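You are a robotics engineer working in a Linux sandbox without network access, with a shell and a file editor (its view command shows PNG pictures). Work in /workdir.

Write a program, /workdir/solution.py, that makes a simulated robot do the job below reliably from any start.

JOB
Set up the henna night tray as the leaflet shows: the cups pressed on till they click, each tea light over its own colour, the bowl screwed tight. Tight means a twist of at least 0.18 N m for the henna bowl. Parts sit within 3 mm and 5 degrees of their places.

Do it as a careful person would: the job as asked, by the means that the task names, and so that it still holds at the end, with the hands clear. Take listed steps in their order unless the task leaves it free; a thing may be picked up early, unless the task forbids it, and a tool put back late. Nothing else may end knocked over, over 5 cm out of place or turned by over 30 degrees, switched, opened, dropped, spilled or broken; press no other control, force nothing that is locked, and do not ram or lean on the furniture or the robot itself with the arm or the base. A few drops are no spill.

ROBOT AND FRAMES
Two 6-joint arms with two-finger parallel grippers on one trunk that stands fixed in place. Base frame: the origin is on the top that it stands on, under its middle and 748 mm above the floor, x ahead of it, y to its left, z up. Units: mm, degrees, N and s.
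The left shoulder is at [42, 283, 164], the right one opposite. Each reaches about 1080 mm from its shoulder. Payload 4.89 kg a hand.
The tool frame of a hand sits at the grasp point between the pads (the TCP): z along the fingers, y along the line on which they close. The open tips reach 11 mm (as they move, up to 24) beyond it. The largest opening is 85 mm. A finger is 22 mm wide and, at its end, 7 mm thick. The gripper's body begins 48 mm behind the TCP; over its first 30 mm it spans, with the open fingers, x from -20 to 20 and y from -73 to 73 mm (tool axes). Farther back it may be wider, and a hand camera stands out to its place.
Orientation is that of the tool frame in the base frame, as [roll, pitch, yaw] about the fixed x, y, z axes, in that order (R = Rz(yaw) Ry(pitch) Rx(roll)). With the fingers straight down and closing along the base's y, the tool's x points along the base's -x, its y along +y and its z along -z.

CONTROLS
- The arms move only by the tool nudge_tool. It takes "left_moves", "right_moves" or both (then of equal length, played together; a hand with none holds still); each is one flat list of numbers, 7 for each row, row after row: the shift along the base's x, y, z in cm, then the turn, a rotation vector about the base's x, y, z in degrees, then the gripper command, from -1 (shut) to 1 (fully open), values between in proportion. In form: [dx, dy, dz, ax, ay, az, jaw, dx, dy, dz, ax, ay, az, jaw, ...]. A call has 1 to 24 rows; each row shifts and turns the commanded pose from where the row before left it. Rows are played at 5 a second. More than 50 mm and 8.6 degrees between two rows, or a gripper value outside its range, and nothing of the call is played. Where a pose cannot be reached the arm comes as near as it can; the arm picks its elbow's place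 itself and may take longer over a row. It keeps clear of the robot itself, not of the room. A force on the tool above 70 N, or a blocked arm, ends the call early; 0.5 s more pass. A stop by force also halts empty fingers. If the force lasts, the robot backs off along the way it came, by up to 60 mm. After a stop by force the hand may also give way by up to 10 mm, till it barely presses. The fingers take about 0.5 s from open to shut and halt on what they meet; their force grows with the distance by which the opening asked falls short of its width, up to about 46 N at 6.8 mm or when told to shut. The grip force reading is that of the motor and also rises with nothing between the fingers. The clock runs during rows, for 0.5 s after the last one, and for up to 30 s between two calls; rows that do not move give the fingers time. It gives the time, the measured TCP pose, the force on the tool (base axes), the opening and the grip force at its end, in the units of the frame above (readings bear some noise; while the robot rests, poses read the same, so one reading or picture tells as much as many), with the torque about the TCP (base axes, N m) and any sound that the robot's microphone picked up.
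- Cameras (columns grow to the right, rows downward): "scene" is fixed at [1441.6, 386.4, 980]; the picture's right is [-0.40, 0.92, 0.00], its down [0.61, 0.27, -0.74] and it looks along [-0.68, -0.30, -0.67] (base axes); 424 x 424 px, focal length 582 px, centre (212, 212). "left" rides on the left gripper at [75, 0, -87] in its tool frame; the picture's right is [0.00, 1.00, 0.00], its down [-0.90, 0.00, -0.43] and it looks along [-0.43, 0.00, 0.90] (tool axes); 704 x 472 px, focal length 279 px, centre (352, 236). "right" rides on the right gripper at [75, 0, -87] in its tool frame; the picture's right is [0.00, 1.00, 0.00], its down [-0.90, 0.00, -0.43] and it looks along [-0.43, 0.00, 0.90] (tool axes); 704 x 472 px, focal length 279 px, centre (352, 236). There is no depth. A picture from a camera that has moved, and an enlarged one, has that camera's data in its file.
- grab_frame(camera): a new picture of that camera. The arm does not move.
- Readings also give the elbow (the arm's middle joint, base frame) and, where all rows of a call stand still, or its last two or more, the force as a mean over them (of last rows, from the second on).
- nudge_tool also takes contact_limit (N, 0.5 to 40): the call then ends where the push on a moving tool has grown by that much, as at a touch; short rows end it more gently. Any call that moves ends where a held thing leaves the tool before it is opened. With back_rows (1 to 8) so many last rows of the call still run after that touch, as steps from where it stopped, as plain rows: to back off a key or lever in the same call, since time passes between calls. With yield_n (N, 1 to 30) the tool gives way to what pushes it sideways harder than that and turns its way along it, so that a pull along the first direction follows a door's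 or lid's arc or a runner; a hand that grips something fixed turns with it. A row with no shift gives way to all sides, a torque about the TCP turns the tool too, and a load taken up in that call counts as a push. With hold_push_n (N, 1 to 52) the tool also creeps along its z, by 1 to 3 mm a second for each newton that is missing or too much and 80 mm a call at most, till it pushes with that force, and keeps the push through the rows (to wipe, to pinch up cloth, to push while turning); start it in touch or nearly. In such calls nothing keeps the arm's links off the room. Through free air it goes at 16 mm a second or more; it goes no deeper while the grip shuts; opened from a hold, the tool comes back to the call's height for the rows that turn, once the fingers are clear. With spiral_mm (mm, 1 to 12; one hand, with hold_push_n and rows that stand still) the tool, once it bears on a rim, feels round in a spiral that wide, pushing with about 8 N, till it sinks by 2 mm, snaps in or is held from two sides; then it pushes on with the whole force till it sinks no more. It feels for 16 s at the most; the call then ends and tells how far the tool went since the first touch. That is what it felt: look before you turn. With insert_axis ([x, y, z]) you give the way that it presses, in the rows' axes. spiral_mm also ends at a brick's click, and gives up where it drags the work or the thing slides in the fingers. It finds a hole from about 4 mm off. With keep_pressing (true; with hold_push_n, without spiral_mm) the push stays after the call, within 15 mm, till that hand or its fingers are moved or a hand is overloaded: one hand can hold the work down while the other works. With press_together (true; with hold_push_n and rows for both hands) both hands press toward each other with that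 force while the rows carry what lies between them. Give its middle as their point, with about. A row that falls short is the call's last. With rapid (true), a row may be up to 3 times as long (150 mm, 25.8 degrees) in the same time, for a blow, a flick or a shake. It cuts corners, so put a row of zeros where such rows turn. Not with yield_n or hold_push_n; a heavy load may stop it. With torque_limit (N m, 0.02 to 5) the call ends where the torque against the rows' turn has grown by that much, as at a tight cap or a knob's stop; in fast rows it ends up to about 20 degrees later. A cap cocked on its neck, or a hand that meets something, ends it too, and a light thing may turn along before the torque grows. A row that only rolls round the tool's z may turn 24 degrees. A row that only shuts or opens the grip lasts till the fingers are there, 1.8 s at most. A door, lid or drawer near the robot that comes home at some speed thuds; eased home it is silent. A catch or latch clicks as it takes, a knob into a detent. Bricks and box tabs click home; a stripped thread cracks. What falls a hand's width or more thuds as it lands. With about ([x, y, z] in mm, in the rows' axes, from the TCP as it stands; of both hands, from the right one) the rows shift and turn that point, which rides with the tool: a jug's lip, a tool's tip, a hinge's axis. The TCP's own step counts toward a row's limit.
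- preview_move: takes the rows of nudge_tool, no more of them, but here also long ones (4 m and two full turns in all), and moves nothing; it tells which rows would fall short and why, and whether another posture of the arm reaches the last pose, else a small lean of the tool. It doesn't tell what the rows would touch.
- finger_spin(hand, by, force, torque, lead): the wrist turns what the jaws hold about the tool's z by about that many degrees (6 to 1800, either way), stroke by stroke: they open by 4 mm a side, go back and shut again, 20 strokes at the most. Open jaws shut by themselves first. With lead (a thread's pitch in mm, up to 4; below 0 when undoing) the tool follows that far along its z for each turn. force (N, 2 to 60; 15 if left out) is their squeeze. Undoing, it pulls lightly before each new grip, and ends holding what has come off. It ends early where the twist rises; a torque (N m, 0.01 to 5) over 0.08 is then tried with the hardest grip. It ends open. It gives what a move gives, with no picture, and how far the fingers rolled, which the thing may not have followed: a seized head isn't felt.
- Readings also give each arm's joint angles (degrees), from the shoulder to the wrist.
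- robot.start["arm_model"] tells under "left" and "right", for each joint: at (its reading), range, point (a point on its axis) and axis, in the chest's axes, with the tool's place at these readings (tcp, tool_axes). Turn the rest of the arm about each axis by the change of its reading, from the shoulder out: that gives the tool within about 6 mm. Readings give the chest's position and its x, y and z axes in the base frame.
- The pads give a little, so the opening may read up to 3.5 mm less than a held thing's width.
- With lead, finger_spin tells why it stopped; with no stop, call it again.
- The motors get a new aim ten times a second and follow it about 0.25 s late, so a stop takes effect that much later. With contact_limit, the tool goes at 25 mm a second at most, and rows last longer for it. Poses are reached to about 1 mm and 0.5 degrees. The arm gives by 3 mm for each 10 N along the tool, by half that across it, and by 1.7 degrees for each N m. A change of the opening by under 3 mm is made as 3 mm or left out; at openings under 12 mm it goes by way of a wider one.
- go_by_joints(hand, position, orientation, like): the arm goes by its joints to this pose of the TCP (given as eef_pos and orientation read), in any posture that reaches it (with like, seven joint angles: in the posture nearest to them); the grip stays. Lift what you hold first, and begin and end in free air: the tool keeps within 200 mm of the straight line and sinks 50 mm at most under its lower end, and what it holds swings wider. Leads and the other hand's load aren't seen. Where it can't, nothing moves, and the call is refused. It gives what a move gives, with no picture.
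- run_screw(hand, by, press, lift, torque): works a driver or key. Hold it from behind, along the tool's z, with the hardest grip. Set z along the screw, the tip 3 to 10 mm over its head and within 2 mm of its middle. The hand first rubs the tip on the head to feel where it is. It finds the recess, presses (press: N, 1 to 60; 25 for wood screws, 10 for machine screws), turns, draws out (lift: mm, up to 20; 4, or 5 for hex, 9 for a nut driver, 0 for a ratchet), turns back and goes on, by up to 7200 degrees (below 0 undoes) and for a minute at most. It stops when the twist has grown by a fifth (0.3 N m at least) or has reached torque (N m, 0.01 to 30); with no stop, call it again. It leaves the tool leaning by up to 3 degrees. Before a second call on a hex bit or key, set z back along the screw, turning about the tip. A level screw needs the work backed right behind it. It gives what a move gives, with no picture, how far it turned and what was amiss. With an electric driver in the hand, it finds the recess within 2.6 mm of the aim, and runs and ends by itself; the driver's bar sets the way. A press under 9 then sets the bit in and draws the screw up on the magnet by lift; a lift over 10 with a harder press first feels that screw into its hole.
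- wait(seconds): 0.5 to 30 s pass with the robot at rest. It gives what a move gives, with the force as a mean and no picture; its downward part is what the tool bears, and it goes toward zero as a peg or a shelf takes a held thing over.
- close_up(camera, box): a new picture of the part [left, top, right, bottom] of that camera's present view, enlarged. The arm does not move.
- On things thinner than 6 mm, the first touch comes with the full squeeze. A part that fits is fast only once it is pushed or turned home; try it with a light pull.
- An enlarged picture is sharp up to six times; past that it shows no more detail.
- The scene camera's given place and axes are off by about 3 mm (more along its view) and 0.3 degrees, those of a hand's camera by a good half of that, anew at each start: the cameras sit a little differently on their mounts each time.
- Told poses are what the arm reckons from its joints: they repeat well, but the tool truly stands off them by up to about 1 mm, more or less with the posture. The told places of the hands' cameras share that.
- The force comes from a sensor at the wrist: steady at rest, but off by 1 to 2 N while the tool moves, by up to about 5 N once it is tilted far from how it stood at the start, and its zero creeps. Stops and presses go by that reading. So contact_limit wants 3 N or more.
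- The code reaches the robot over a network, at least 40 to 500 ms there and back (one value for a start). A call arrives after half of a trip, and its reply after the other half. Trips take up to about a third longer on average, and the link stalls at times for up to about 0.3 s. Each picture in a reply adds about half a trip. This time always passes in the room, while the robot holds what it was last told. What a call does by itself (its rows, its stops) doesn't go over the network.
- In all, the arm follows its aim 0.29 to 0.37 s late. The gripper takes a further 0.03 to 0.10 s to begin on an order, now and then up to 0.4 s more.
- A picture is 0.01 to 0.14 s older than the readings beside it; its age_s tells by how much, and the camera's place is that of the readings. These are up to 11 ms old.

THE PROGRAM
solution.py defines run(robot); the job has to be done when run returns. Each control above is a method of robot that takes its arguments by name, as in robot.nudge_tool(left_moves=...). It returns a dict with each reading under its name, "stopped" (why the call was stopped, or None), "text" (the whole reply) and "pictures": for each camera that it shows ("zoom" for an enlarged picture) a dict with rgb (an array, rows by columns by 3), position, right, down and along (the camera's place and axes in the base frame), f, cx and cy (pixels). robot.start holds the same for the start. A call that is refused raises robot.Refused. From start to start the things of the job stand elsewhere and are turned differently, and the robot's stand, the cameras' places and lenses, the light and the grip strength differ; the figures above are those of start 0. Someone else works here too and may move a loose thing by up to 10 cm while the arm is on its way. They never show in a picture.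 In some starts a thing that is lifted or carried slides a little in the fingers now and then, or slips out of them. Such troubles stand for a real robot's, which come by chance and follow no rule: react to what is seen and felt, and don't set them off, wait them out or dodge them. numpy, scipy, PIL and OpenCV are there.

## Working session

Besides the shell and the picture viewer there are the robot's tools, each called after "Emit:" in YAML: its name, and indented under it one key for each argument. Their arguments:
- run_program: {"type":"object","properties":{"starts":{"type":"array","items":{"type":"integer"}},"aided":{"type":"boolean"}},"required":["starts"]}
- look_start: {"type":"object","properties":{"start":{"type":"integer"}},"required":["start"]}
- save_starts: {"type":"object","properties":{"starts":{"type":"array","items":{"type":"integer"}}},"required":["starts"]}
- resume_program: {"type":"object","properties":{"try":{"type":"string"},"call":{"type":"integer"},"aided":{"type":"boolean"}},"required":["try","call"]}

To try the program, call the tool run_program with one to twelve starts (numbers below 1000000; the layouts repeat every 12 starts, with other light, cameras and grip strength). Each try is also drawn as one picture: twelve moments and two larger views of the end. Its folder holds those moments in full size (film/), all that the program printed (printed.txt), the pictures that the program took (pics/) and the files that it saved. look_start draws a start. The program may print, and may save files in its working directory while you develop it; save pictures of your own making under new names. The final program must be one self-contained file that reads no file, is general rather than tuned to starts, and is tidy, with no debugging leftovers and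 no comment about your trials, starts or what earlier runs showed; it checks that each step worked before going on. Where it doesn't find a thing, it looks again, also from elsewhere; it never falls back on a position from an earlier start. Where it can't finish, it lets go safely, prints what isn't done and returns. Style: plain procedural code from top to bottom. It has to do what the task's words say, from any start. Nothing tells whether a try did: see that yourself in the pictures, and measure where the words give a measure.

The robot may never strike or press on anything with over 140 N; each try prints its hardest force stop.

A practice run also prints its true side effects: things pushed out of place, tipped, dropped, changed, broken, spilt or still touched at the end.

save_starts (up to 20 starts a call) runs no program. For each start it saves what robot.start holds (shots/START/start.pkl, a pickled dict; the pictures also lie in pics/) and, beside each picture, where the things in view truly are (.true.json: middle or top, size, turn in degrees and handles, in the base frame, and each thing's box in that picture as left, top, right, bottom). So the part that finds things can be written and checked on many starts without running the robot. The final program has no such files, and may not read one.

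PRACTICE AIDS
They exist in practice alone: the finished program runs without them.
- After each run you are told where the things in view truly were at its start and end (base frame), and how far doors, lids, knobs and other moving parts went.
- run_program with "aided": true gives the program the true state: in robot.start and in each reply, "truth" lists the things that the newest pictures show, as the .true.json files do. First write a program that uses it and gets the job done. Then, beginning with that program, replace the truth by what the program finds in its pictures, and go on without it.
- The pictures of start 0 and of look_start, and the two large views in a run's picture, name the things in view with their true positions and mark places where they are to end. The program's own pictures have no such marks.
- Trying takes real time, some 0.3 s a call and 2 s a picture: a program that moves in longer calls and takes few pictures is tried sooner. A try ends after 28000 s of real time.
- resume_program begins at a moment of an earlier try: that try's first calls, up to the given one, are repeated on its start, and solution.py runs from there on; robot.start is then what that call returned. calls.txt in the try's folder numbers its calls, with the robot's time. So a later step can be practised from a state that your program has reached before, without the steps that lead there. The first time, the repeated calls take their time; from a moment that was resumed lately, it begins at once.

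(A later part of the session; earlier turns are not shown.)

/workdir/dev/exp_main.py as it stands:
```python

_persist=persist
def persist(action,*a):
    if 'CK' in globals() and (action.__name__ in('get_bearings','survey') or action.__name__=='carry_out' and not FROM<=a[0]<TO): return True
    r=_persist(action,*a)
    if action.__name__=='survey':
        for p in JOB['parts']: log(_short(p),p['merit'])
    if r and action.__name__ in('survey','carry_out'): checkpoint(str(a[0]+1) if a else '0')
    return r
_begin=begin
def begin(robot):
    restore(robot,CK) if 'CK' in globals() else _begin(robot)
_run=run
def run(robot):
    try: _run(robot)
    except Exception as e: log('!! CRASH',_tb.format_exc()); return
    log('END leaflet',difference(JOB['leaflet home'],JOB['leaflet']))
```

Emit:
run_program:
  starts: [204,205,206,207,208,209,210,211,212,213,214,215]

```text
start 204: the program ran to its end; ended at 790 s after 364 calls; force stops 0; side effects: none; picture: runs/043_start204/film.png
truly, at the start (base frame, mm): henna tray middle [359.0, 49.0, 40.0], turned 47.0 degrees; turned pillar middle [639.0, 291.0, 32.0], turned 47.0 degrees; cone carrier middle [612.0, 160.0, 10.0], turned 77.0 degrees; domed lid middle [350.0, -217.0, 20.0], turned -151.0 degrees; bridal henna cone middle [475.0, 232.0, 61.0], turned 47.0 degrees; tea light middle [209.0, -171.0, 9.0], turned 137.0 degrees; bridal henna cone middle [509.0, 269.0, 61.0], turned 47.0 degrees; tea light middle [226.0, -322.0, 9.0], turned 89.0 degrees; bridal henna cone middle [543.0, 305.0, 61.0], turned 47.0 degrees; tea light middle [307.0, -274.0, 9.0], turned 46.0 degrees; bridal henna cone middle [577.0, 342.0, 61.0], turned 47.0 degrees; tea light middle [298.0, -151.0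, 9.0], turned -13.0 degrees; henna bowl middle [784.0, 204.0, 21.0], turned -88.0 degrees; candle cup middle [55.0, -197.0, 13.0], turned 24.0 degrees; candle cup middle [131.0, -129.0, 13.0], turned -46.0 degrees; candle cup middle [168.0, -52.0, 13.0], turned -82.0 degrees
truly, at the end (base frame, mm): henna tray middle [356.0, 47.0, 40.0], turned 55.0 degrees; turned pillar middle [357.0, 47.0, 29.0], turned 63.0 degrees; cone carrier middle [357.0, 47.0, 69.0], turned 55.0 degrees; domed lid middle [357.0, 46.0, 131.0], turned -135.0 degrees; bridal henna cone middle [387.0, 90.0, 58.0], turned -107.0 degrees; tea light middle [339.0, 144.0, 22.0], turned -90.0 degrees; bridal henna cone middle [314.0, 77.0, 58.0], turned 102.0 degrees; tea light middle [453.0, 64.0, 22.0], turned 39.0 degrees; bridal henna cone middle [326.0, 5.0, 58.0], turned 102.0 degrees; tea light middle [374.0, -51.0, 22.0], turned -168.0 degrees; bridal henna cone middle [400.0, 15.0, 58.0], turned 132.0 degrees; tea light middle [259.0, 29.0, 22.0], turned -62.0 degrees; henna bowl middle [356.0, 47.0, 98.0], turned -94.0 degrees; candle cup middle [453.0, 64.0, 10.0], turned -29.0 degrees; candle cup middle [260.0, 29.0, 10.0], turned -142.0 degrees; candle cup middle [339.0, 143.0, 10.0], turned 23.0 degrees
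Setback: the left hand did not arrive (stopped in row 4 (left hand): the held thing left the tool; the commanded pose is now the measured one).
Setback: the left hand did not arrive (stopped in row 4 (left hand): the held thing left the tool; the commanded pose is now the measured one).

start 205: the program ran to its end; ended at 884 s after 364 calls; force stops 0; side effects: none; picture: runs/043_start205/film.png
truly, at the start (base frame, mm): henna tray middle [463.0, 58.0, 42.0], turned 89.0 degrees; turned pillar middle [493.0, 428.0, 34.0], turned 88.0 degrees; cone carrier middle [558.0, 310.0, 12.0], turned 118.0 degrees; domed lid middle [586.0, -155.0, 22.0], turned 89.0 degrees; bridal henna cone middle [407.0, 277.0, 63.0], turned 88.0 degrees; tea light middle [458.0, -232.0, 11.0], turned 89.0 degrees; bridal henna cone middle [409.0, 327.0, 63.0], turned 88.0 degrees; tea light middle [547.0, -346.0, 11.0], turned -152.0 degrees; bridal henna cone middle [411.0, 377.0, 63.0], turned 88.0 degrees; tea light middle [602.0, -237.0, 11.0], turned 154.0 degrees; bridal henna cone middle [413.0, 427.0, 63.0], turned 88.0 degrees; tea light middle [514.0, -175.0, 11.0], turned 174.0 degrees; henna bowl middle [603.0, 496.0, 18.0], turned 175.0 degrees; candle cup middle [379.0, -333.0, 15.0], turned -1.0 degrees; candle cup middle [365.0, -221.0, 15.0], turned 107.0 degrees; candle cup middle [283.0, -160.0, 7.0], turned 65.0 degrees
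truly, at the end (base frame, mm): henna tray middle [460.0, 59.0, 42.0], turned 89.0 degrees; turned pillar middle [461.0, 59.0, 31.0], turned 50.0 degrees; cone carrier middle [460.0, 60.0, 71.0], turned 89.0 degrees; domed lid middle [461.0, 60.0, 133.0], turned 120.0 degrees; bridal henna cone middle [459.0, 9.0, 60.0], turned 118.0 degrees; tea light middle [529.0, -11.0, 24.0], turned 134.0 degrees; bridal henna cone middle [513.0, 58.0, 60.0], turned 178.0 degrees; tea light middle [391.0, -9.0, 24.0], turned -166.0 degrees; bridal henna cone middle [461.0, 111.0, 60.0], turned 88.0 degrees; tea light middle [393.0, 129.0, 24.0], turned 124.0 degrees; bridal henna cone middle [410.0, 61.0, 60.0], turned 133.0 degrees; tea light middle [530.0, 128.0, 24.0], turned -102.0 degrees; henna bowl middle [460.0, 59.0, 100.0], turned 88.0 degrees; candle cup middle [390.0, -9.0, 12.0], turned 13.0 degrees; candle cup middle [529.0, -11.0, 12.0], turned -150.0 degrees; candle cup middle [530.0, 128.0, 12.0], turned -1.0 degrees
Setback: the lid is no longer where it was.

start 206: the simulator could not run this start; take another

start 207: the simulator could not run this start; take another

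start 208: the program ran to its end; ended at 869 s after 395 calls; force stops 0; side effects: none; picture: runs/043_start208/film.png
truly, at the start (base frame, mm): henna tray middle [358.0, 28.0, 41.0], turned 47.0 degrees; turned pillar middle [612.0, 297.0, 33.0], turned 47.0 degrees; cone carrier middle [586.0, 165.0, 11.0], turned 77.0 degrees; domed lid middle [308.0, -208.0, 21.0], turned 49.0 degrees; bridal henna cone middle [448.0, 237.0, 62.0], turned 47.0 degrees; tea light middle [161.0, -183.0, 10.0], turned 49.0 degrees; bridal henna cone middle [482.0, 274.0, 62.0], turned 47.0 degrees; tea light middle [209.0, -346.0, 10.0], turned -115.0 degrees; bridal henna cone middle [516.0, 311.0, 62.0], turned 47.0 degrees; tea light middle [238.0, -250.0, 10.0], turned 49.0 degrees; bridal henna cone middle [550.0, 348.0, 62.0], turned 47.0 degrees; tea light middle [212.0, -125.0, 10.0], turned 49.0 degrees; henna bowl middle [763.0, 250.0, 16.0], turned -178.0 degrees; candle cup middle [30.0, -179.0, 14.0], turned -166.0 degrees; candle cup middle [115.0, -140.0, 14.0], turned 66.0 degrees; candle cup middle [137.0, -45.0, 14.0], turned 63.0 degrees
truly, at the end (base frame, mm): henna tray middle [358.0, 26.0, 41.0], turned 47.0 degrees; turned pillar middle [358.0, 25.0, 30.0], turned 8.0 degrees; cone carrier middle [357.0, 26.0, 70.0], turned 47.0 degrees; domed lid middle [358.0, 26.0, 132.0], turned 66.0 degrees; bridal henna cone middle [394.0, 65.0, 59.0], turned -130.0 degrees; tea light middle [353.0, 124.0, 23.0], turned 172.0 degrees; bridal henna cone middle [320.0, 62.0, 59.0], turned 108.0 degrees; tea light middle [455.0, 31.0, 23.0], turned -83.0 degrees; bridal henna cone middle [320.0, -11.0, 59.0], turned 43.0 degrees; tea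 light middle [362.0, -72.0, 23.0], turned 156.0 degrees; bridal henna cone middle [394.0, -10.0, 59.0], turned 93.0 degrees; tea light middle [260.0, 22.0, 23.0], turned -9.0 degrees; henna bowl middle [358.0, 26.0, 99.0], turned -128.0 degrees; candle cup middle [456.0, 30.0, 11.0], turned 136.0 degrees; candle cup middle [260.0, 22.0, 11.0], turned 23.0 degrees; candle cup middle [354.0, 124.0, 11.0], turned 65.0 degrees
Setback: no clear way for the right hand.

start 209: the program ran to its end; ended at 796 s after 333 calls; force stops 0; side effects: none; picture: runs/043_start209/film.png
truly, at the start (base frame, mm): henna tray middle [368.0, 48.0, 38.0], turned 39.0 degrees; turned pillar middle [677.0, 248.0, 31.0], turned 37.0 degrees; cone carrier middle [629.0, 122.0, 9.0], turned 67.0 degrees; domed lid middle [302.0, -186.0, 19.0], turned 138.0 degrees; bridal henna cone middle [506.0, 217.0, 60.0], turned 37.0 degrees; tea light middle [152.0, -136.0, 8.0], turned 67.0 degrees; bridal henna cone middle [545.0, 248.0, 60.0], turned 37.0 degrees; tea light middle [188.0, -301.0, 8.0], turned -90.0 degrees; bridal henna cone middle [585.0, 278.0, 60.0], turned 37.0 degrees; tea light middle [227.0, -226.0, 8.0], turned 35.0 degrees; bridal henna cone middle [625.0, 308.0, 60.0], turned 37.0 degrees; tea light middle [240.0, -140.0, 8.0], turned -78.0 degrees; henna bowl middle [749.0, 146.0, 20.0], turned -53.0 degrees; candle cup middle [52.0, -146.0, 12.0], turned 53.0 degrees; candle cup middle [99.0, -93.0, 12.0], turned -51.0 degrees; candle cup middle [193.0, -36.0, 12.0], turned -72.0 degrees
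truly, at the end (base frame, mm): henna tray middle [367.0, 46.0, 38.0], turned 34.0 degrees; turned pillar middle [368.0, 46.0, 27.0], turned -1.0 degrees; cone carrier middle [368.0, 45.0, 67.0], turned 34.0 degrees; domed lid middle [367.0, 46.0, 129.0], turned 158.0 degrees; bridal henna cone middle [412.0, 76.0, 57.0], turned -11.0 degrees; tea light middle [385.0, 142.0, 21.0], turned 42.0 degrees; bridal henna cone middle [337.0, 87.0, 57.0], turned 102.0 degrees; tea light middle [464.0, 28.0, 21.0], turned -96.0 degrees; bridal henna cone middle [324.0, 16.0, 57.0], turned 42.0 degrees; tea light middle [349.0, -51.0, 21.0], turned 144.0 degrees; bridal henna cone middle [397.0, 4.0, 57.0], turned 87.0 degrees; tea light middle [271.0, 64.0, 21.0], turned -29.0 degrees; henna bowl middle [367.0, 46.0, 96.0], turned -74.0 degrees; candle cup middle [349.0, -51.0, 9.0], turned 178.0 degrees; candle cup middle [271.0, 64.0, 9.0], turned -62.0 degrees; candle cup middle [385.0, 142.0, 9.0], turned -113.0 degrees
Setback: the light is no longer where it was.

start 210: the program ran to its end; ended at 1337 s after 511 calls; force stops 0; side effects: none; picture: runs/043_start210/film.png
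truly, at the start (base frame, mm): henna tray middle [502.0, 59.0, 43.0], turned 97.0 degrees; turned pillar middle [468.0, 419.0, 35.0], turned 94.0 degrees; cone carrier middle [608.0, 304.0, 13.0], turned 178.0 degrees; domed lid middle [638.0, -137.0, 23.0], turned -145.0 degrees; bridal henna cone middle [399.0, 259.0, 64.0], turned 94.0 degrees; tea light middle [531.0, -235.0, 12.0], turned -20.0 degrees; bridal henna cone middle [395.0, 309.0, 64.0], turned 94.0 degrees; tea light middle [464.0, -237.0, 12.0], turned -59.0 degrees; bridal henna cone middle [392.0, 359.0, 64.0], turned 94.0 degrees; tea light middle [606.0, -234.0, 12.0], turned 94.0 degrees; bridal henna cone middle [389.0, 408.0, 64.0], turned 94.0 degrees; tea light middle [520.0, -168.0, 12.0], turned -49.0 degrees; henna bowl middle [311.0, 420.0, 18.0], turned 35.0 degrees; candle cup middle [431.0, -323.0, 16.0], turned 4.0 degrees; candle cup middle [392.0, -251.0, 16.0], turned -180.0 degrees; candle cup middle [366.0, -174.0, 12.0], turned -25.0 degrees
truly, at the end (base frame, mm): henna tray middle [495.0, 50.0, 43.0], turned 97.0 degrees; turned pillar middle [495.0, 49.0, 32.0], turned 61.0 degrees; cone carrier middle [496.0, 50.0, 72.0], turned -173.0 degrees; domed lid middle [638.0, -137.0, 23.0], turned -145.0 degrees; bridal henna cone middle [399.0, 259.0, 64.0], turned 94.0 degrees; tea light middle [418.0, 110.0, 25.0], turned -59.0 degrees; bridal henna cone middle [395.0, 309.0, 64.0], turned 94.0 degrees; tea light middle [434.0, -27.0, 25.0], turned -112.0 degrees; bridal henna cone middle [392.0, 359.0, 64.0], turned 94.0 degrees; tea light middle [573.0, -11.0, 25.0], turned -154.0 degrees; bridal henna cone middle [389.0, 408.0, 64.0], turned 94.0 degrees; tea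 light middle [555.0, 127.0, 25.0], turned 33.0 degrees; henna bowl middle [311.0, 420.0, 18.0], turned 35.0 degrees; candle cup middle [418.0, 110.0, 13.0], turned 56.0 degrees; candle cup middle [556.0, 127.0, 13.0], turned -83.0 degrees; candle cup middle [572.0, -10.0, 13.0], turned 26.0 degrees
Setback: the bowl cannot be taken where it lies.
Setback: the bowl cannot be taken where it lies.
Setback: the bowl cannot be taken where it lies.
Setback: the bowl cannot be taken where it lies.
Setback: the bowl cannot be taken where it lies.
Setback: the bowl cannot be taken where it lies.
Setback: the bowl cannot be taken where it lies.
Setback: the bowl cannot be taken where it lies.
Setback: the bowl cannot be taken where it lies.
Not done: setting a bowl.
Not done: setting a lid.
Not done: setting a cone.
Not done: setting a cone.
Not done: setting a cone.
Not done: setting a cone.

start 211: the program ran to its end; ended at 980 s after 385 calls; force stops 0; side effects: none; picture: runs/043_start211/film.png
truly, at the start (base frame, mm): henna tray middle [341.0, 43.0, 40.0], turned 48.0 degrees; turned pillar middle [603.0, 307.0, 32.0], turned 48.0 degrees; cone carrier middle [631.0, 148.0, 10.0], turned 159.0 degrees; domed lid middle [302.0, -182.0, 20.0], turned -114.0 degrees; bridal henna cone middle [440.0, 244.0, 61.0], turned 48.0 degrees; tea light middle [173.0, -229.0, 9.0], turned 150.0 degrees; bridal henna cone middle [474.0, 281.0, 61.0], turned 48.0 degrees; tea light middle [186.0, -362.0, 9.0], turned -58.0 degrees; bridal henna cone middle [507.0, 319.0, 61.0], turned 48.0 degrees; tea light middle [264.0, -257.0, 9.0], turned -160.0 degrees; bridal henna cone middle [540.0, 356.0, 61.0], turned 48.0 degrees; tea light middle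 [229.0, -146.0, 9.0], turned 23.0 degrees; henna bowl middle [697.0, 266.0, 21.0], turned 55.0 degrees; candle cup middle [49.0, -189.0, 13.0], turned -42.0 degrees; candle cup middle [68.0, -103.0, 13.0], turned 128.0 degrees; candle cup middle [124.0, -20.0, 10.0], turned -149.0 degrees
truly, at the end (base frame, mm): henna tray middle [339.0, 42.0, 40.0], turned 50.0 degrees; turned pillar middle [338.0, 41.0, 29.0], turned 41.0 degrees; cone carrier middle [338.0, 42.0, 69.0], turned 140.0 degrees; domed lid middle [339.0, 41.0, 131.0], turned -95.0 degrees; bridal henna cone middle [371.0, 82.0, 58.0], turned -127.0 degrees; tea light middle [347.0, -56.0, 22.0], turned -99.0 degrees; bridal henna cone middle [300.0, 75.0, 58.0], turned 113.0 degrees; tea light middle [436.0, 49.0, 22.0], turned -7.0 degrees; bridal henna cone middle [305.0, 1.0, 58.0], turned 83.0 degrees; tea light middle [331.0, 140.0, 22.0], turned -20.0 degrees; bridal henna cone middle [379.0, 7.0, 58.0], turned 83.0 degrees; tea light middle [241.0, 34.0, 22.0], turned -33.0 degrees; henna bowl middle [339.0, 42.0, 98.0], turned 47.0 degrees; candle cup middle [346.0, -56.0, 10.0], turned 83.0 degrees; candle cup middle [241.0, 34.0, 10.0], turned 148.0 degrees; candle cup middle [331.0, 139.0, 10.0], turned 171.0 degrees
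Setback: no clear way for the left hand.
Setback: no clear way for the left hand.

start 212: the simulator could not run this start; take another

start 213: the program ran to its end; ended at 766 s after 349 calls; force stops 0; side effects: none; picture: runs/043_start213/film.png
truly, at the start (base frame, mm): henna tray middle [384.0, 23.0, 40.0], turned 44.0 degrees; turned pillar middle [653.0, 253.0, 33.0], turned 67.0 degrees; cone carrier middle [618.0, 122.0, 11.0], turned -29.0 degrees; domed lid middle [292.0, -212.0, 21.0], turned 36.0 degrees; bridal henna cone middle [467.0, 239.0, 62.0], turned 45.0 degrees; tea light middle [176.0, -169.0, 10.0], turned 3.0 degrees; bridal henna cone middle [502.0, 274.0, 62.0], turned 45.0 degrees; tea light middle [121.0, -308.0, 10.0], turned 139.0 degrees; bridal henna cone middle [538.0, 309.0, 62.0], turned 45.0 degrees; tea light middle [209.0, -218.0, 10.0], turned 119.0 degrees; bridal henna cone middle [573.0, 344.0, 62.0], turned 45.0 degrees; tea light middle [280.0, -134.0, 10.0], turned -70.0 degrees; henna bowl middle [747.0, 188.0, 22.0], turned 51.0 degrees; candle cup middle [45.0, -139.0, 14.0], turned -54.0 degrees; candle cup middle [108.0, -93.0, 14.0], turned -54.0 degrees; candle cup middle [165.0, -19.0, 14.0], turned -50.0 degrees
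truly, at the end (base frame, mm): henna tray middle [382.0, 25.0, 40.0], turned -31.0 degrees; turned pillar middle [382.0, 26.0, 29.0], turned -40.0 degrees; cone carrier middle [382.0, 25.0, 69.0], turned -122.0 degrees; domed lid middle [382.0, 24.0, 131.0], turned 50.0 degrees; bridal henna cone middle [427.0, -2.0, 59.0], turned 148.0 degrees; tea light middle [478.0, 49.0, 23.0], turned 32.0 degrees; bridal henna cone middle [409.0, 70.0, 59.0], turned -122.0 degrees; tea light middle [405.0, -71.0, 23.0], turned 153.0 degrees; bridal henna cone middle [337.0, 51.0, 59.0], turned -17.0 degrees; tea light middle [286.0, 2.0, 23.0], turned 147.0 degrees; bridal henna cone middle [355.0, -19.0, 59.0], turned 88.0 degrees; tea light middle [358.0, 121.0, 23.0], turned 154.0 degrees; henna bowl middle [382.0, 25.0, 98.0], turned -86.0 degrees; candle cup middle [405.0, -70.0, 11.0], turned 170.0 degrees; candle cup middle [358.0, 120.0, 11.0], turned -130.0 degrees; candle cup middle [477.0, 48.0, 11.0], turned 174.0 degrees

start 214: the program ran to its end; ended at 1197 s after 417 calls; force stops 0; side effects: none; picture: runs/043_start214/film.png
truly, at the start (base frame, mm): henna tray middle [531.0, -22.0, 40.0], turned 86.0 degrees; turned pillar middle [544.0, 341.0, 32.0], turned 86.0 degrees; cone carrier middle [605.0, 221.0, 10.0], turned 116.0 degrees; domed lid middle [604.0, -216.0, 20.0], turned 78.0 degrees; bridal henna cone middle [452.0, 192.0, 61.0], turned 86.0 degrees; tea light middle [504.0, -306.0, 9.0], turned -128.0 degrees; bridal henna cone middle [456.0, 242.0, 61.0], turned 86.0 degrees; tea light middle [597.0, -413.0, 9.0], turned 26.0 degrees; bridal henna cone middle [460.0, 292.0, 61.0], turned 86.0 degrees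; tea light middle [627.0, -333.0, 9.0], turned -57.0 degrees; bridal henna cone middle [464.0, 342.0, 61.0], turned 86.0 degrees; tea light middle [522.0, -224.0, 9.0], turned 29.0 degrees; henna bowl middle [714.0, 388.0, 15.0], turned -43.0 degrees; candle cup middle [402.0, -388.0, 13.0], turned -4.0 degrees; candle cup middle [408.0, -311.0, 13.0], turned -4.0 degrees; candle cup middle [354.0, -233.0, 9.0], turned -163.0 degrees
truly, at the end (base frame, mm): henna tray middle [529.0, -22.0, 40.0], turned 86.0 degrees; turned pillar middle [529.0, -22.0, 29.0], turned 47.0 degrees; cone carrier middle [530.0, -22.0, 69.0], turned 86.0 degrees; domed lid middle [530.0, -22.0, 131.0], turned 103.0 degrees; bridal henna cone middle [534.0, 28.0, 58.0], turned 66.0 degrees; tea light middle [465.0, 52.0, 22.0], turned -162.0 degrees; bridal henna cone middle [478.0, -19.0, 58.0], turned 156.0 degrees; tea light middle [603.0, 42.0, 22.0], turned -23.0 degrees; bridal henna cone middle [527.0, -73.0, 58.0], turned 97.0 degrees; tea light middle [594.0, -96.0, 22.0], turned 59.0 degrees; bridal henna cone middle [582.0, -27.0, 58.0], turned 156.0 degrees; tea light middle [455.0, -86.0, 22.0], turned -36.0 degrees; henna bowl middle [529.0, -22.0, 98.0], turned -151.0 degrees; candle cup middle [603.0, 42.0, 10.0], turned 111.0 degrees; candle cup middle [455.0, -87.0, 10.0], turned -52.0 degrees; candle cup middle [465.0, 52.0, 10.0], turned -118.0 degrees
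Setback: the cup is no longer where it was.

start 215: the program ran to its end; ended at 932 s after 382 calls; force stops 0; side effects: none; picture: runs/043_start215/film.png
truly, at the start (base frame, mm): henna tray middle [351.0, -63.0, 45.0], turned 134.0 degrees; turned pillar middle [74.0, 191.0, 37.0], turned 138.0 degrees; cone carrier middle [206.0, 167.0, 15.0], turned 168.0 degrees; domed lid middle [589.0, -89.0, 25.0], turned -129.0 degrees; bridal henna cone middle [136.0, 28.0, 66.0], turned 138.0 degrees; tea light middle [575.0, -254.0, 14.0], turned -14.0 degrees; bridal henna cone middle [99.0, 62.0, 66.0], turned 138.0 degrees; tea light middle [735.0, -223.0, 14.0], turned 46.0 degrees; bridal henna cone middle [61.0, 95.0, 66.0], turned 138.0 degrees; tea light middle [637.0, -155.0, 14.0], turned -112.0 degrees; bridal henna cone middle [24.0, 128.0, 66.0], turned 138.0 degrees; tea light middle [491.0, -185.0, 14.0], turned -40.0 degrees; henna bowl middle [160.0, 281.0, 26.0], turned 48.0 degrees; candle cup middle [575.0, -390.0, 18.0], turned 25.0 degrees; candle cup middle [500.0, -320.0, 18.0], turned 123.0 degrees; candle cup middle [408.0, -294.0, 15.0], turned 7.0 degrees
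truly, at the end (base frame, mm): henna tray middle [351.0, -63.0, 45.0], turned 134.0 degrees; turned pillar middle [351.0, -63.0, 34.0], turned 97.0 degrees; cone carrier middle [350.0, -63.0, 74.0], turned 134.0 degrees; domed lid middle [352.0, -63.0, 136.0], turned -115.0 degrees; bridal henna cone middle [385.0, -100.0, 63.0], turned 137.0 degrees; tea light middle [253.0, -61.0, 27.0], turned 119.0 degrees; bridal henna cone middle [390.0, -27.0, 63.0], turned -133.0 degrees; tea light middle [349.0, -162.0, 27.0], turned 90.0 degrees; bridal henna cone middle [314.0, -25.0, 63.0], turned 122.0 degrees; tea light middle [450.0, -65.0, 27.0], turned 142.0 degrees; bridal henna cone middle [314.0, -98.0, 63.0], turned -163.0 degrees; tea light middle [353.0, 34.0, 27.0], turned -56.0 degrees; henna bowl middle [351.0, -63.0, 103.0], turned -11.0 degrees; candle cup middle [349.0, -161.0, 15.0], turned 100.0 degrees; candle cup middle [353.0, 34.0, 15.0], turned 66.0 degrees; candle cup middle [449.0, -65.0, 15.0], turned 161.0 degrees
```

```bash
cd /workdir && cat > /tmp/m.py <<'E'
import cv2,numpy as np
a=cv2.imread('runs/043_start210/film.png'); b=cv2.imread('runs/043_start213/film.png')
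cv2.imwrite('/tmp/two.png',np.vstack([a[200:],b[400:600]]))
E
./py /tmp/m.py; grep -n -B1 -A8 finger_spin runs/043_start213/calls.txt | cut -d: -f2- | sed -E 's/^[0-9]+-//' | tr '\n' ';'; echo; for d in runs/03[456]_* runs/04[23]_*; do echo -n "$(basename $d | cut -c10-): "; awk '/finger_spin/{printf "%.1f ",$2-p} {p=$2}' $d/calls.txt; echo -n "| "; done; echo; sed -n 60,130p src/82_leaflet.py; ./mk dev/hooks.py dev/exp_main.py
```

```text
249 474.5 s nudge_tool;250 541.3 s finger_spin;251 542.5 s nudge_tool;252 546.6 s nudge_tool;253 598.1 s finger_spin;254 599.1 s nudge_tool;255 602.2 s nudge_tool;256 602.3 s close_up;257 602.4 s grab_frame;258 604.7 s nudge_tool;259 605.9 s nudge_tool;260 606.8 s nudge_tool;261 607.7 s nudge_tool;
109: 62.9 37.4 | 110: 65.8 39.2 | 114: 65.0 37.6 | 115: 64.8 39.1 | 117: 65.1 38.4 | 118: 64.7 41.6 | 119: 65.8 37.9 | 121: 66.0 39.4 | 122: 64.4 39.7 | 123: 65.5 43.1 | 124: 64.9 38.6 | 126: 64.4 38.1 | 127: 66.2 39.2 | 129: 68.4 41.2 | 130: 64.9 39.1 | 131: 66.7 38.8 | 133: 64.4 38.1 | 134: 65.6 38.1 | 138: 66.2 40.5 | 140: | 141: 65.0 39.0 | 144: 67.1 39.3 | 149: 65.4 37.9 | 147: 63.0 37.9 | 160: 66.3 40.6 | 164: 64.9 39.6 | 176: 67.0 41.3 | 204: 65.8 40.9 | 205: 64.3 37.6 | 208: 64.8 39.7 | 209: 64.7 38.2 | 210: | 211: 67.3 38.6 | 213: 66.8 51.5 | 214: 65.2 39.3 | 215: 66.8 40.9 | 
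    for goal in goals[:12]:
        choice = leaflet_pinch(goal)
        if choice:
            break
    else:
        return False
    hand, pinch = choice
    park(OTHER[hand])
    JOB["jaw"][hand] = 45.0
    for _ in range(3):
        travel(hand, JOB["leaflet"] @ pinch @ shift(z=-50))
        if measure_leaflet(hand) < 15:
            break
    if feel_to(hand, JOB["leaflet"] @ pinch):
        raise Setback("the fingers met something on their way to the leaflet")
    set_jaw(hand, 0)
    glide(hand, shift(z=11) @ JOB["aim"][hand], 3)
    feel_to(hand, shift(z=11) @ goal @ pinch, 6, 4)
    feel_to(hand, shift(z=(goal @ pinch - JOB["aim"][hand])[2, 3]) @ JOB["aim"][hand], 3, 1.5)
    set_jaw(hand, 45)
    set_leaflet(on_table(tool_pose(hand) @ np.linalg.inv(pinch)))
    glide(hand, JOB["aim"][hand] @ shift(z=-50), 12)
    measure_leaflet(hand)
    return True


def measure_leaflet(hand):
    """Finds the leaflet's pose anew; gives how far that lies from the old one."""
    before, views = JOB["leaflet"], [look("scene", apply(JOB["leaflet"], (0, 75, 130)), 330), look(hand)]
    pose, borne = best_of(fit("leaflet", before, views, slack, (8, 6, 4, 3, 2, 2))
                          for slack in (ON_TABLE, (8, 8, 1, 1, 1, 3)))
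    if borne > 0.3:
        set_leaflet(pose)
    else:
        find_leaflet(views)
    return np.abs(apply(JOB["leaflet"] - before, MODELS["leaflet"]["edges"][:, :3])).max()


def make_room(part):
    """Slides the leaflet aside if that gives a better grasp of the part; tells whether it did."""
    def arm_at(part, grasp):
        hand, grip, _ = grasp
        first = joints_for(hand, part["pose"] @ np.linalg.inv(grip))
        last = joints_for(hand, pointing_down(apply(JOB["tray"], (0, 0, 100)), 180))
        way = np.linspace(first, first if last is None else last, 8)
        swept = [arm_balls(hand, joints, 85)[1] for joints in way]
        return np.vstack(swept + arm_balls(hand, first, 85)[2:5])

    def cost(pose):
        room = packed(leaflet_blocks(pose).values())
        gaps = np.array([block_gap(room, arm) for arm in wanted + later])
        leans = [grasp[2] + max(12 - spare, 0) for grasp, spare in zip(grasps, gaps) if spare > 3]
        return 3 * min(leans, default=np.inf) + 3 * np.clip(8 - gaps[len(wanted):], 0, 6).sum()

    leaflet, lean = JOB["leaflet"], next(grasps_for(part), (None, None, 108))[2]
    set_leaflet(shift(z=-1000))
    grasps = list(distinct(part["kind"], grasps_for(part, lean - 12)))
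    wanted = [arm_at(part, grasp) for grasp in grasps]
    later = [arm_at(other, grasp) for other in JOB["parts"] if other["state"] == "loose"
             for grasp in itertools.islice(grasps_for(other, 0), 1)]
    set_leaflet(leaflet)
    options = [(cost(pose) + far, pose) for far, pose in leaflet_places()] if grasps else []
    return slide_leaflet([pose for price, pose in ranked(options) if price < np.inf])


def put_leaflet_back():
    """Carries the leaflet to its own place or, if the tray is in the way now, close to it."""
    home = JOB["leaflet home"]
    if np.abs(difference(home, JOB["leaflet"])).max() < 10:
        return
    rim = posed_balls(JOB["tray"], circle_edge(TRAY_RADIUS, 0)[:, :4] * (1, 1, 1, 0))
2193 solution.py
```

View /tmp/two.png

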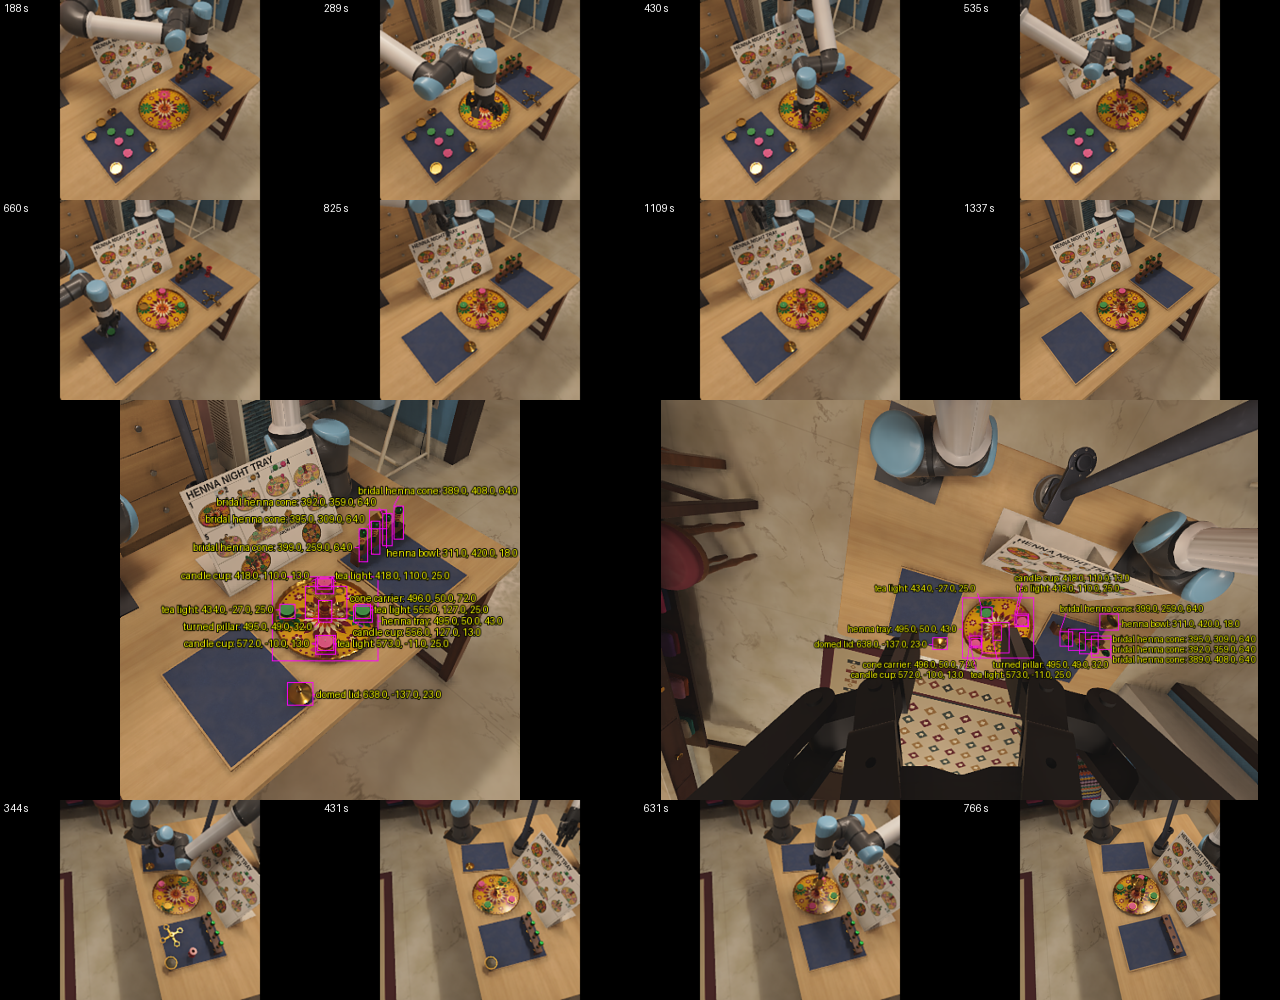

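Emit:
run_program:
  starts: [210,213,211,208]

```text
start 210: the program ran to its end; ended at 903 s after 361 calls; force stops 0; side effects: none; picture: runs/044_start210/film.png
truly, at the start (base frame, mm): henna tray middle [502.0, 59.0, 43.0], turned 97.0 degrees; turned pillar middle [468.0, 419.0, 35.0], turned 94.0 degrees; cone carrier middle [608.0, 304.0, 13.0], turned 178.0 degrees; domed lid middle [638.0, -137.0, 23.0], turned -145.0 degrees; bridal henna cone middle [399.0, 259.0, 64.0], turned 94.0 degrees; tea light middle [531.0, -235.0, 12.0], turned -20.0 degrees; bridal henna cone middle [395.0, 309.0, 64.0], turned 94.0 degrees; tea light middle [464.0, -237.0, 12.0], turned -59.0 degrees; bridal henna cone middle [392.0, 359.0, 64.0], turned 94.0 degrees; tea light middle [606.0, -234.0, 12.0], turned 94.0 degrees; bridal henna cone middle [389.0, 408.0, 64.0], turned 94.0 degrees; tea light middle [520.0, -168.0, 12.0], turned -49.0 degrees; henna bowl middle [311.0, 420.0, 18.0], turned 35.0 degrees; candle cup middle [431.0, -323.0, 16.0], turned 4.0 degrees; candle cup middle [392.0, -251.0, 16.0], turned -180.0 degrees; candle cup middle [366.0, -174.0, 12.0], turned -25.0 degrees
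truly, at the end (base frame, mm): henna tray middle [499.0, 57.0, 43.0], turned 97.0 degrees; turned pillar middle [499.0, 57.0, 32.0], turned 56.0 degrees; cone carrier middle [499.0, 57.0, 72.0], turned -173.0 degrees; domed lid middle [500.0, 57.0, 134.0], turned -123.0 degrees; bridal henna cone middle [506.0, 5.0, 61.0], turned 100.0 degrees; tea light middle [421.0, 118.0, 25.0], turned -59.0 degrees; bridal henna cone middle [551.0, 64.0, 61.0], turned -155.0 degrees; tea light middle [439.0, -20.0, 25.0], turned -113.0 degrees; bridal henna cone middle [493.0, 110.0, 61.0], turned -79.0 degrees; tea light middle [576.0, -3.0, 25.0], turned -154.0 degrees; bridal henna cone middle [447.0, 50.0, 61.0], turned 175.0 degrees; tea light middle [559.0, 134.0, 25.0], turned 33.0 degrees; henna bowl middle [499.0, 57.0, 101.0], turned -51.0 degrees; candle cup middle [422.0, 118.0, 13.0], turned 55.0 degrees; candle cup middle [559.0, 134.0, 13.0], turned 127.0 degrees; candle cup middle [576.0, -4.0, 13.0], turned 26.0 degrees
Setback: no clear way for the right hand.

start 213: the program ran to its end; ended at 748 s after 347 calls; force stops 0; side effects: none; picture: runs/044_start213/film.png
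truly, at the start (base frame, mm): henna tray middle [384.0, 23.0, 40.0], turned 44.0 degrees; turned pillar middle [653.0, 253.0, 33.0], turned 67.0 degrees; cone carrier middle [618.0, 122.0, 11.0], turned -29.0 degrees; domed lid middle [292.0, -212.0, 21.0], turned 36.0 degrees; bridal henna cone middle [467.0, 239.0, 62.0], turned 45.0 degrees; tea light middle [176.0, -169.0, 10.0], turned 3.0 degrees; bridal henna cone middle [502.0, 274.0, 62.0], turned 45.0 degrees; tea light middle [121.0, -308.0, 10.0], turned 139.0 degrees; bridal henna cone middle [538.0, 309.0, 62.0], turned 45.0 degrees; tea light middle [209.0, -218.0, 10.0], turned 119.0 degrees; bridal henna cone middle [573.0, 344.0, 62.0], turned 45.0 degrees; tea light middle [280.0, -134.0, 10.0], turned -70.0 degrees; henna bowl middle [747.0, 188.0, 22.0], turned 51.0 degrees; candle cup middle [45.0, -139.0, 14.0], turned -54.0 degrees; candle cup middle [108.0, -93.0, 14.0], turned -54.0 degrees; candle cup middle [165.0, -19.0, 14.0], turned -50.0 degrees
truly, at the end (base frame, mm): henna tray middle [381.0, 25.0, 40.0], turned 43.0 degrees; turned pillar middle [382.0, 25.0, 29.0], turned 35.0 degrees; cone carrier middle [381.0, 24.0, 69.0], turned -47.0 degrees; domed lid middle [382.0, 24.0, 131.0], turned 65.0 degrees; bridal henna cone middle [420.0, 61.0, 59.0], turned -122.0 degrees; tea light middle [383.0, 123.0, 23.0], turned 106.0 degrees; bridal henna cone middle [347.0, 61.0, 59.0], turned 109.0 degrees; tea light middle [479.0, 22.0, 23.0], turned -133.0 degrees; bridal henna cone middle [344.0, -10.0, 59.0], turned 58.0 degrees; tea light middle [378.0, -73.0, 23.0], turned -138.0 degrees; bridal henna cone middle [418.0, -13.0, 59.0], turned 95.0 degrees; tea light middle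 [282.0, 28.0, 23.0], turned -132.0 degrees; henna bowl middle [381.0, 25.0, 98.0], turned -2.0 degrees; candle cup middle [479.0, 22.0, 11.0], turned -116.0 degrees; candle cup middle [283.0, 28.0, 11.0], turned -55.0 degrees; candle cup middle [384.0, 123.0, 11.0], turned -112.0 degrees

start 211: the program ran to its end; ended at 990 s after 394 calls; force stops 0; side effects: none; picture: runs/044_start211/film.png
truly, at the start (base frame, mm): henna tray middle [341.0, 43.0, 40.0], turned 48.0 degrees; turned pillar middle [603.0, 307.0, 32.0], turned 48.0 degrees; cone carrier middle [631.0, 148.0, 10.0], turned 159.0 degrees; domed lid middle [302.0, -182.0, 20.0], turned -114.0 degrees; bridal henna cone middle [440.0, 244.0, 61.0], turned 48.0 degrees; tea light middle [173.0, -229.0, 9.0], turned 150.0 degrees; bridal henna cone middle [474.0, 281.0, 61.0], turned 48.0 degrees; tea light middle [186.0, -362.0, 9.0], turned -58.0 degrees; bridal henna cone middle [507.0, 319.0, 61.0], turned 48.0 degrees; tea light middle [264.0, -257.0, 9.0], turned -160.0 degrees; bridal henna cone middle [540.0, 356.0, 61.0], turned 48.0 degrees; tea light middle [229.0, -146.0, 9.0], turned 23.0 degrees; henna bowl middle [697.0, 266.0, 21.0], turned 55.0 degrees; candle cup middle [49.0, -189.0, 13.0], turned -42.0 degrees; candle cup middle [68.0, -103.0, 13.0], turned 128.0 degrees; candle cup middle [124.0, -20.0, 10.0], turned -149.0 degrees
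truly, at the end (base frame, mm): henna tray middle [339.0, 42.0, 40.0], turned 48.0 degrees; turned pillar middle [339.0, 42.0, 29.0], turned 42.0 degrees; cone carrier middle [339.0, 42.0, 69.0], turned 139.0 degrees; domed lid middle [340.0, 41.0, 131.0], turned -96.0 degrees; bridal henna cone middle [374.0, 80.0, 58.0], turned -128.0 degrees; tea light middle [345.0, -56.0, 22.0], turned -101.0 degrees; bridal henna cone middle [301.0, 76.0, 58.0], turned 112.0 degrees; tea light middle [437.0, 47.0, 22.0], turned 20.0 degrees; bridal henna cone middle [304.0, 2.0, 58.0], turned 96.0 degrees; tea light middle [334.0, 139.0, 22.0], turned -22.0 degrees; bridal henna cone middle [377.0, 8.0, 58.0], turned 97.0 degrees; tea light middle [242.0, 36.0, 22.0], turned 87.0 degrees; henna bowl middle [339.0, 42.0, 98.0], turned 22.0 degrees; candle cup middle [345.0, -56.0, 10.0], turned 81.0 degrees; candle cup middle [242.0, 36.0, 10.0], turned 147.0 degrees; candle cup middle [334.0, 139.0, 10.0], turned 169.0 degrees
Setback: no clear way for the left hand.
Setback: no clear way for the left hand.
Setback: the light is no longer where it was.

start 208: the program ran to its end; ended at 947 s after 415 calls; force stops 0; side effects: none; picture: runs/044_start208/film.png
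truly, at the start (base frame, mm): henna tray middle [358.0, 28.0, 41.0], turned 47.0 degrees; turned pillar middle [612.0, 297.0, 33.0], turned 47.0 degrees; cone carrier middle [586.0, 165.0, 11.0], turned 77.0 degrees; domed lid middle [308.0, -208.0, 21.0], turned 49.0 degrees; bridal henna cone middle [448.0, 237.0, 62.0], turned 47.0 degrees; tea light middle [161.0, -183.0, 10.0], turned 49.0 degrees; bridal henna cone middle [482.0, 274.0, 62.0], turned 47.0 degrees; tea light middle [209.0, -346.0, 10.0], turned -115.0 degrees; bridal henna cone middle [516.0, 311.0, 62.0], turned 47.0 degrees; tea light middle [238.0, -250.0, 10.0], turned 49.0 degrees; bridal henna cone middle [550.0, 348.0, 62.0], turned 47.0 degrees; tea light middle [212.0, -125.0, 10.0], turned 49.0 degrees; henna bowl middle [763.0, 250.0, 16.0], turned -178.0 degrees; candle cup middle [30.0, -179.0, 14.0], turned -166.0 degrees; candle cup middle [115.0, -140.0, 14.0], turned 66.0 degrees; candle cup middle [137.0, -45.0, 14.0], turned 63.0 degrees
truly, at the end (base frame, mm): henna tray middle [417.0, -26.0, 41.0], turned 45.0 degrees; turned pillar middle [417.0, -26.0, 30.0], turned 3.0 degrees; cone carrier middle [417.0, -26.0, 70.0], turned 45.0 degrees; domed lid middle [418.0, -27.0, 132.0], turned 64.0 degrees; bridal henna cone middle [453.0, 11.0, 59.0], turned -99.0 degrees; tea light middle [415.0, 72.0, 23.0], turned 170.0 degrees; bridal henna cone middle [381.0, 10.0, 59.0], turned 120.0 degrees; tea light middle [516.0, -26.0, 23.0], turned -84.0 degrees; bridal henna cone middle [382.0, -63.0, 59.0], turned 48.0 degrees; tea light middle [418.0, -124.0, 23.0], turned 154.0 degrees; bridal henna cone middle [454.0, -64.0, 59.0], turned 78.0 degrees; tea light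 middle [319.0, -27.0, 23.0], turned -11.0 degrees; henna bowl middle [417.0, -26.0, 99.0], turned 1.0 degrees; candle cup middle [515.0, -26.0, 11.0], turned 135.0 degrees; candle cup middle [319.0, -27.0, 11.0], turned 51.0 degrees; candle cup middle [416.0, 72.0, 11.0], turned 33.0 degrees
Setback: the right camera's sights of the tray disagree.
Setback: the cone does not go down into its place.
```

```bash
cd /workdir && grep -h "finger" runs/044_*/log.txt | grep "\. finger" | sed -E 's/.*\] F/F/' | cut -c1-260; echo; grep -E "fit_tray|calibrate |!!" runs/044_start208/log.txt | sed -E 's/\(.*-> //' | cut -c1-150 | head -20;  echo; for s in 210 211; do ./ev 44 $s | grep -B2 -A1 "no clear" | cut -c1-170; done; ./ev 44 210 | grep bowl | cut -c1-170 | head; cat dev/t_plan.py
```

```text
F [-0.3, -0.6, -0.1] Mz 0.01 w 68.8 0.1 ['hardest press of base, trunk or arm so far: 43 N', 'fingers rolled: 1000.0', 'strokes: 7']
F [-0.5, -0.6, 0.0] Mz 0.0 w 67.6 0.1 ['hardest press of base, trunk or arm so far: 43 N', 'fingers rolled: 455.0', 'strokes: 5', 'stopped: the twist at the wrist rose to the torque asked for']
F [-0.7, -0.1, 0.4] Mz -0.01 w 67.9 0.1 ['fingers rolled: 1000.0', 'strokes: 7']
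F [-0.8, -0.3, 0.6] Mz -0.02 w 67.7 0.1 ['fingers rolled: 404.0', 'strokes: 5', 'stopped: the twist at the wrist rose to the torque asked for']
F [-0.7, -0.4, 0.3] Mz 0.03 w 68.8 0.1 ['fingers rolled: 1000.0', 'strokes: 7']
F [-0.4, -0.1, 0.7] Mz 0.01 w 67.6 0.1 ['fingers rolled: 455.0', 'strokes: 5', 'stopped: the twist at the wrist rose to the torque asked for']
F [0.2, 0.2, 0.1] Mz 0.01 w 67.3 0.2 ['fingers rolled: 1000.0', 'strokes: 7']
F [0.2, 0.5, 0.3] Mz 0.01 w 68.4 0.1 ['fingers rolled: 457.0', 'strokes: 5', 'stopped: the twist at the wrist rose to the torque asked for']

[8 v4 20s r29] = fit_tray ([399.6, -12.5, 0.4] t0.0/77 y46.8, 0.88) borne 0.88 
[10 v5 24s r32] = fit_tray ([418.5, -29.1, 0.7] t0.0/121 y46.9, 0.83) borne 0.83 
[12 v6 28s r35] = fit_tray ([418.8, -29.8, 0.2] t0.0/-169 y46.8, 0.89) borne 0.89 
[14 v7 32s r38] = fit_tray ([419.7, -27.9, 0.5] t0.0/-96 y46.8, 0.89) borne 0.89 
[14 v7 32s r38] !! calibrate Setback("the right camera's sights of the tray disagree") 
[23 v11 56s r60] = fit_tray ([417.3, -28.5, 0.2] t0.0/59 y46.8, 0.88) borne 0.88 
[25 v12 60s r64] = fit_tray ([418.7, -28.8, 0.7] t0.0/118 y46.9, 0.88) borne 0.88 
[27 v13 64s r67] = fit_tray ([418.8, -29.6, 0.2] t0.0/-157 y46.8, 0.90) borne 0.90 
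[29 v14 68s r72] = fit_tray ([419.7, -28.1, 0.5] t0.0/-107 y46.8, 0.86) borne 0.86 
[29 v14 68s r72] = calibrate None borne 0.90 
[31 v15 75s r77] = fit_tray ([414.2, -28.3, 2.6] t0.0/-8 y46.9, 0.91) borne 0.91 
[31 v15 75s r77] = calibrate None borne 0.90 
[36 v17 85s r88] = fit_tray ([418.7, -27.2, 0.0] t0.0/-75 y46.9, 0.82) borne 0.82 
[38 v18 89s r92] = fit_tray ([418.0, -27.2, -0.1] t0.0/-51 y46.9, 0.89) borne 0.89 
[40 v19 94s r97] = fit_tray ([417.3, -29.0, -0.4] t0.0/34 y47.0, 0.87) borne 0.87 
[42 v20 98s r101] = fit_tray ([418.5, -29.3, -0.1] t0.0/75 y46.9, 0.88) borne 0.88 
[42 v20 98s r102] = calibrate None borne 0.89 

[245 v72] = measure (<bowl [328,418,8.8] t60/175>,right,31) -> 0.29 borne 0.83 
[247 v72] > put_down (<bowl [328,418,8.8] t60/175>,[472,302,4.0] t0.0/0)
[247 v72] !! put_down Setback('no clear way for the right hand') 
[257 v74] SEAT True bowl [ 0.16 -0.35  3.46] 0.0 0.78
[119 v38] = measure (<cup [85,-274,-0.0] t0.0/62>,left,19) -> 1.65 borne 0.93 
[121 v39] = measure (<cup [85,-274,-0.0] t0.0/63>,left,19) -> 0.30 borne 0.94 
[123 v39] !! line_up Setback('no clear way for the left hand') 
[124 v39] !! line_up Setback('no clear way for the left hand') 
[125 v39] > put_down (<cup [85,-274,-0.0] t0.0/63>,[103,-247,-0.0] t0.0/0)
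[239 v70] = CG (<bowl [328,418,8.5] t60/175>,right,[23,-0.0,33] t132/180,[472,302,4.0] t0.0/0)  
[243 v71] = measure (<bowl [328,418,8.5] t61/175>,right,31) -> 0.26 borne 0.80 
[245 v72] = measure (<bowl [328,418,8.8] t60/175>,right,31) -> 0.29 borne 0.83 
[247 v72] > put_down (<bowl [328,418,8.8] t60/175>,[472,302,4.0] t0.0/0)
[257 v74] SEAT True bowl [ 0.16 -0.35  3.46] 0.0 0.78
[266 v75] SEAT True bowl [-0.11 -0.05 -0.45] 0.0 0.9
from vz import *
import time,os,vz
vz.LIMIT=int(os.environ.get('LIM',45))
def setj(h,j):
    JOB['reading']=dict(JOB['reading']); JOB['reading'][h+'_joint angles']=list(np.insert(j,2,0)); JOB['aim'][h]=link_frames(h,j)[3]
def go(h,goal,w,load=None):
    t=time.time(); L=find_path(surroundings(h),h,JOB['aim'][h],goal,w,load)
    if L is None and os.environ.get('DBG'):
        st=JOB['aim'][h]; print(h,pp(st),pp(goal),joints_for(h,st),joints_for(h,goal)); R=surroundings(h)
        for H in (max(st[2,3],goal[2,3])+20,300):
            S=[st,lifted(h,st,H),lifted(h,goal,H),goal]
            for a,b in zip(S,S[1:]):
                l=leg(h,a,b,a is st or b is goal); print(H,l and min((why(R,h,p,w),pp(p)) for p in l))
    if L is None: out.append('NOPATH(%.0f)'%clearance(surroundings(h),h,goal,w,load))
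    elif time.time()-t>3: out.append('slow%.0f'%(time.time()-t))
    elif load is not None and max(p[2,3] for l in L for p in l)>max(goal[2,3],JOB['aim'][h][2,3])+130: out.append('high%.0f'%max(p[2,3] for l in L for p in l))
    setj(h,joints_for(h,goal,5))
def slide(goals):
    for g in goals[:12]:
        r=leaflet_pinch(g)
        if r:
            h,pinch=r; c=shift(y=98); out.append('LEAF %s %s'%(h[0],difference(JOB['leaflet home']@c,g@c)[[0,1,5]].round()))
            go(OTHER[h],link_frames(OTHER[h],rest_joints(OTHER[h]))[3],85); go(h,JOB['leaflet']@pinch@shift(z=-50),45); set_leaflet(g); setj(h,joints_for(h,g@pinch@shift(z=-50))); return True
    if goals: out.append('NOPINCH')
vz.slide_leaflet=slide
def step(kind,colour,place):
      for p in JOB['parts']: p.setdefault('play',PLAY)
      try:
        for k in range(3):
            goal=(JOB['tray']@place)[:3,3]
            part=min([p for p in JOB['parts'] if p['kind']==kind and colour in(None,p['colour']) and p['state']!='set'],key=lambda p:apart(p['pose'][:3,3],goal))
            part,h,grip,inter=choose_grasp([part],place); w=width_in(kind,grip); inv=np.linalg.inv(grip)
            out.append(kind[:2]+':'+h[0]+('' if inter is None and grip[2,2]<-.999 else '(%.0f h%d p%d>%s)'%(180-tilt_of(grip),hold_of(kind,grip)[1],part['play'],None if inter is None else '%d,%d t%d'%(*inter[:2,3],round(tilt_of(inter))))))
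            go(OTHER[h],link_frames(OTHER[h],rest_joints(OTHER[h]))[3],85)
            go(h,shift(z=45)@part['pose']@inv,w+PLAY)
            setj(h,joints_for(h,shift(z=72 if kind=='cone' else 14)@part['pose']@inv)); part.update(state='held',hand=h,grip=grip)
            if inter is None: break
            go(h,shift(z=25)@inter@inv,w,load_balls(kind,grip)); part.update(state='loose',pose=inter); setj(h,joints_for(h,shift(z=40)@inter@inv))
        c,pl=best_seat(surroundings(h),h,kind,place,grip)
        if c>5: out.append('cost%.1f'%c)
        part['place']=pl; go(h,over(part,ENTRY[kind]+14),w,load_balls(kind,grip)); part.update(state='set',pose=JOB['tray']@pl); setj(h,joints_for(h,over(part,40)))
      except Setback as e: out.append(repr(e))
for s in sys.argv[1:] if __name__=='__main__' else ():
    JOB.clear(); JOB.update(load('dev/job%s.pk'%s)); JOB['barred']={h:[] for h in HANDS}; JOB['last seen']={}; t0=time.time(); out=[]
    ck=[f for f in sorted(glob.glob('runs/0[2-9]*/ck_0.pk')+glob.glob('runs/018*/ck_0.pk')) if int(f.split('start')[1].split('/')[0])%12==int(s)%12]
    if s=='6': JOB['parts'][-1]['pose']=shift(311,420,JOB['table'])@turn(z=180)@resting_pose('bowl',61)
    if s=='5': JOB['parts'][-1]['pose']=shift(47,-235,JOB['table'])
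    mark_rack(); JOB['fixtures'].pop('leaflet'); set_leaflet(JOB['leaflet']); JOB['leaflet home']=JOB['leaflet']
    if ck: JOB.update(load(ck[-1])[0]); JOB['last seen']={}; out.append('ck')
    for a in steps(): step(*a)
    try: put_leaflet_back()
    except Setback as e: out.append(repr(e))
    print(s,'%.0fs'%(time.time()-t0),*out)
```

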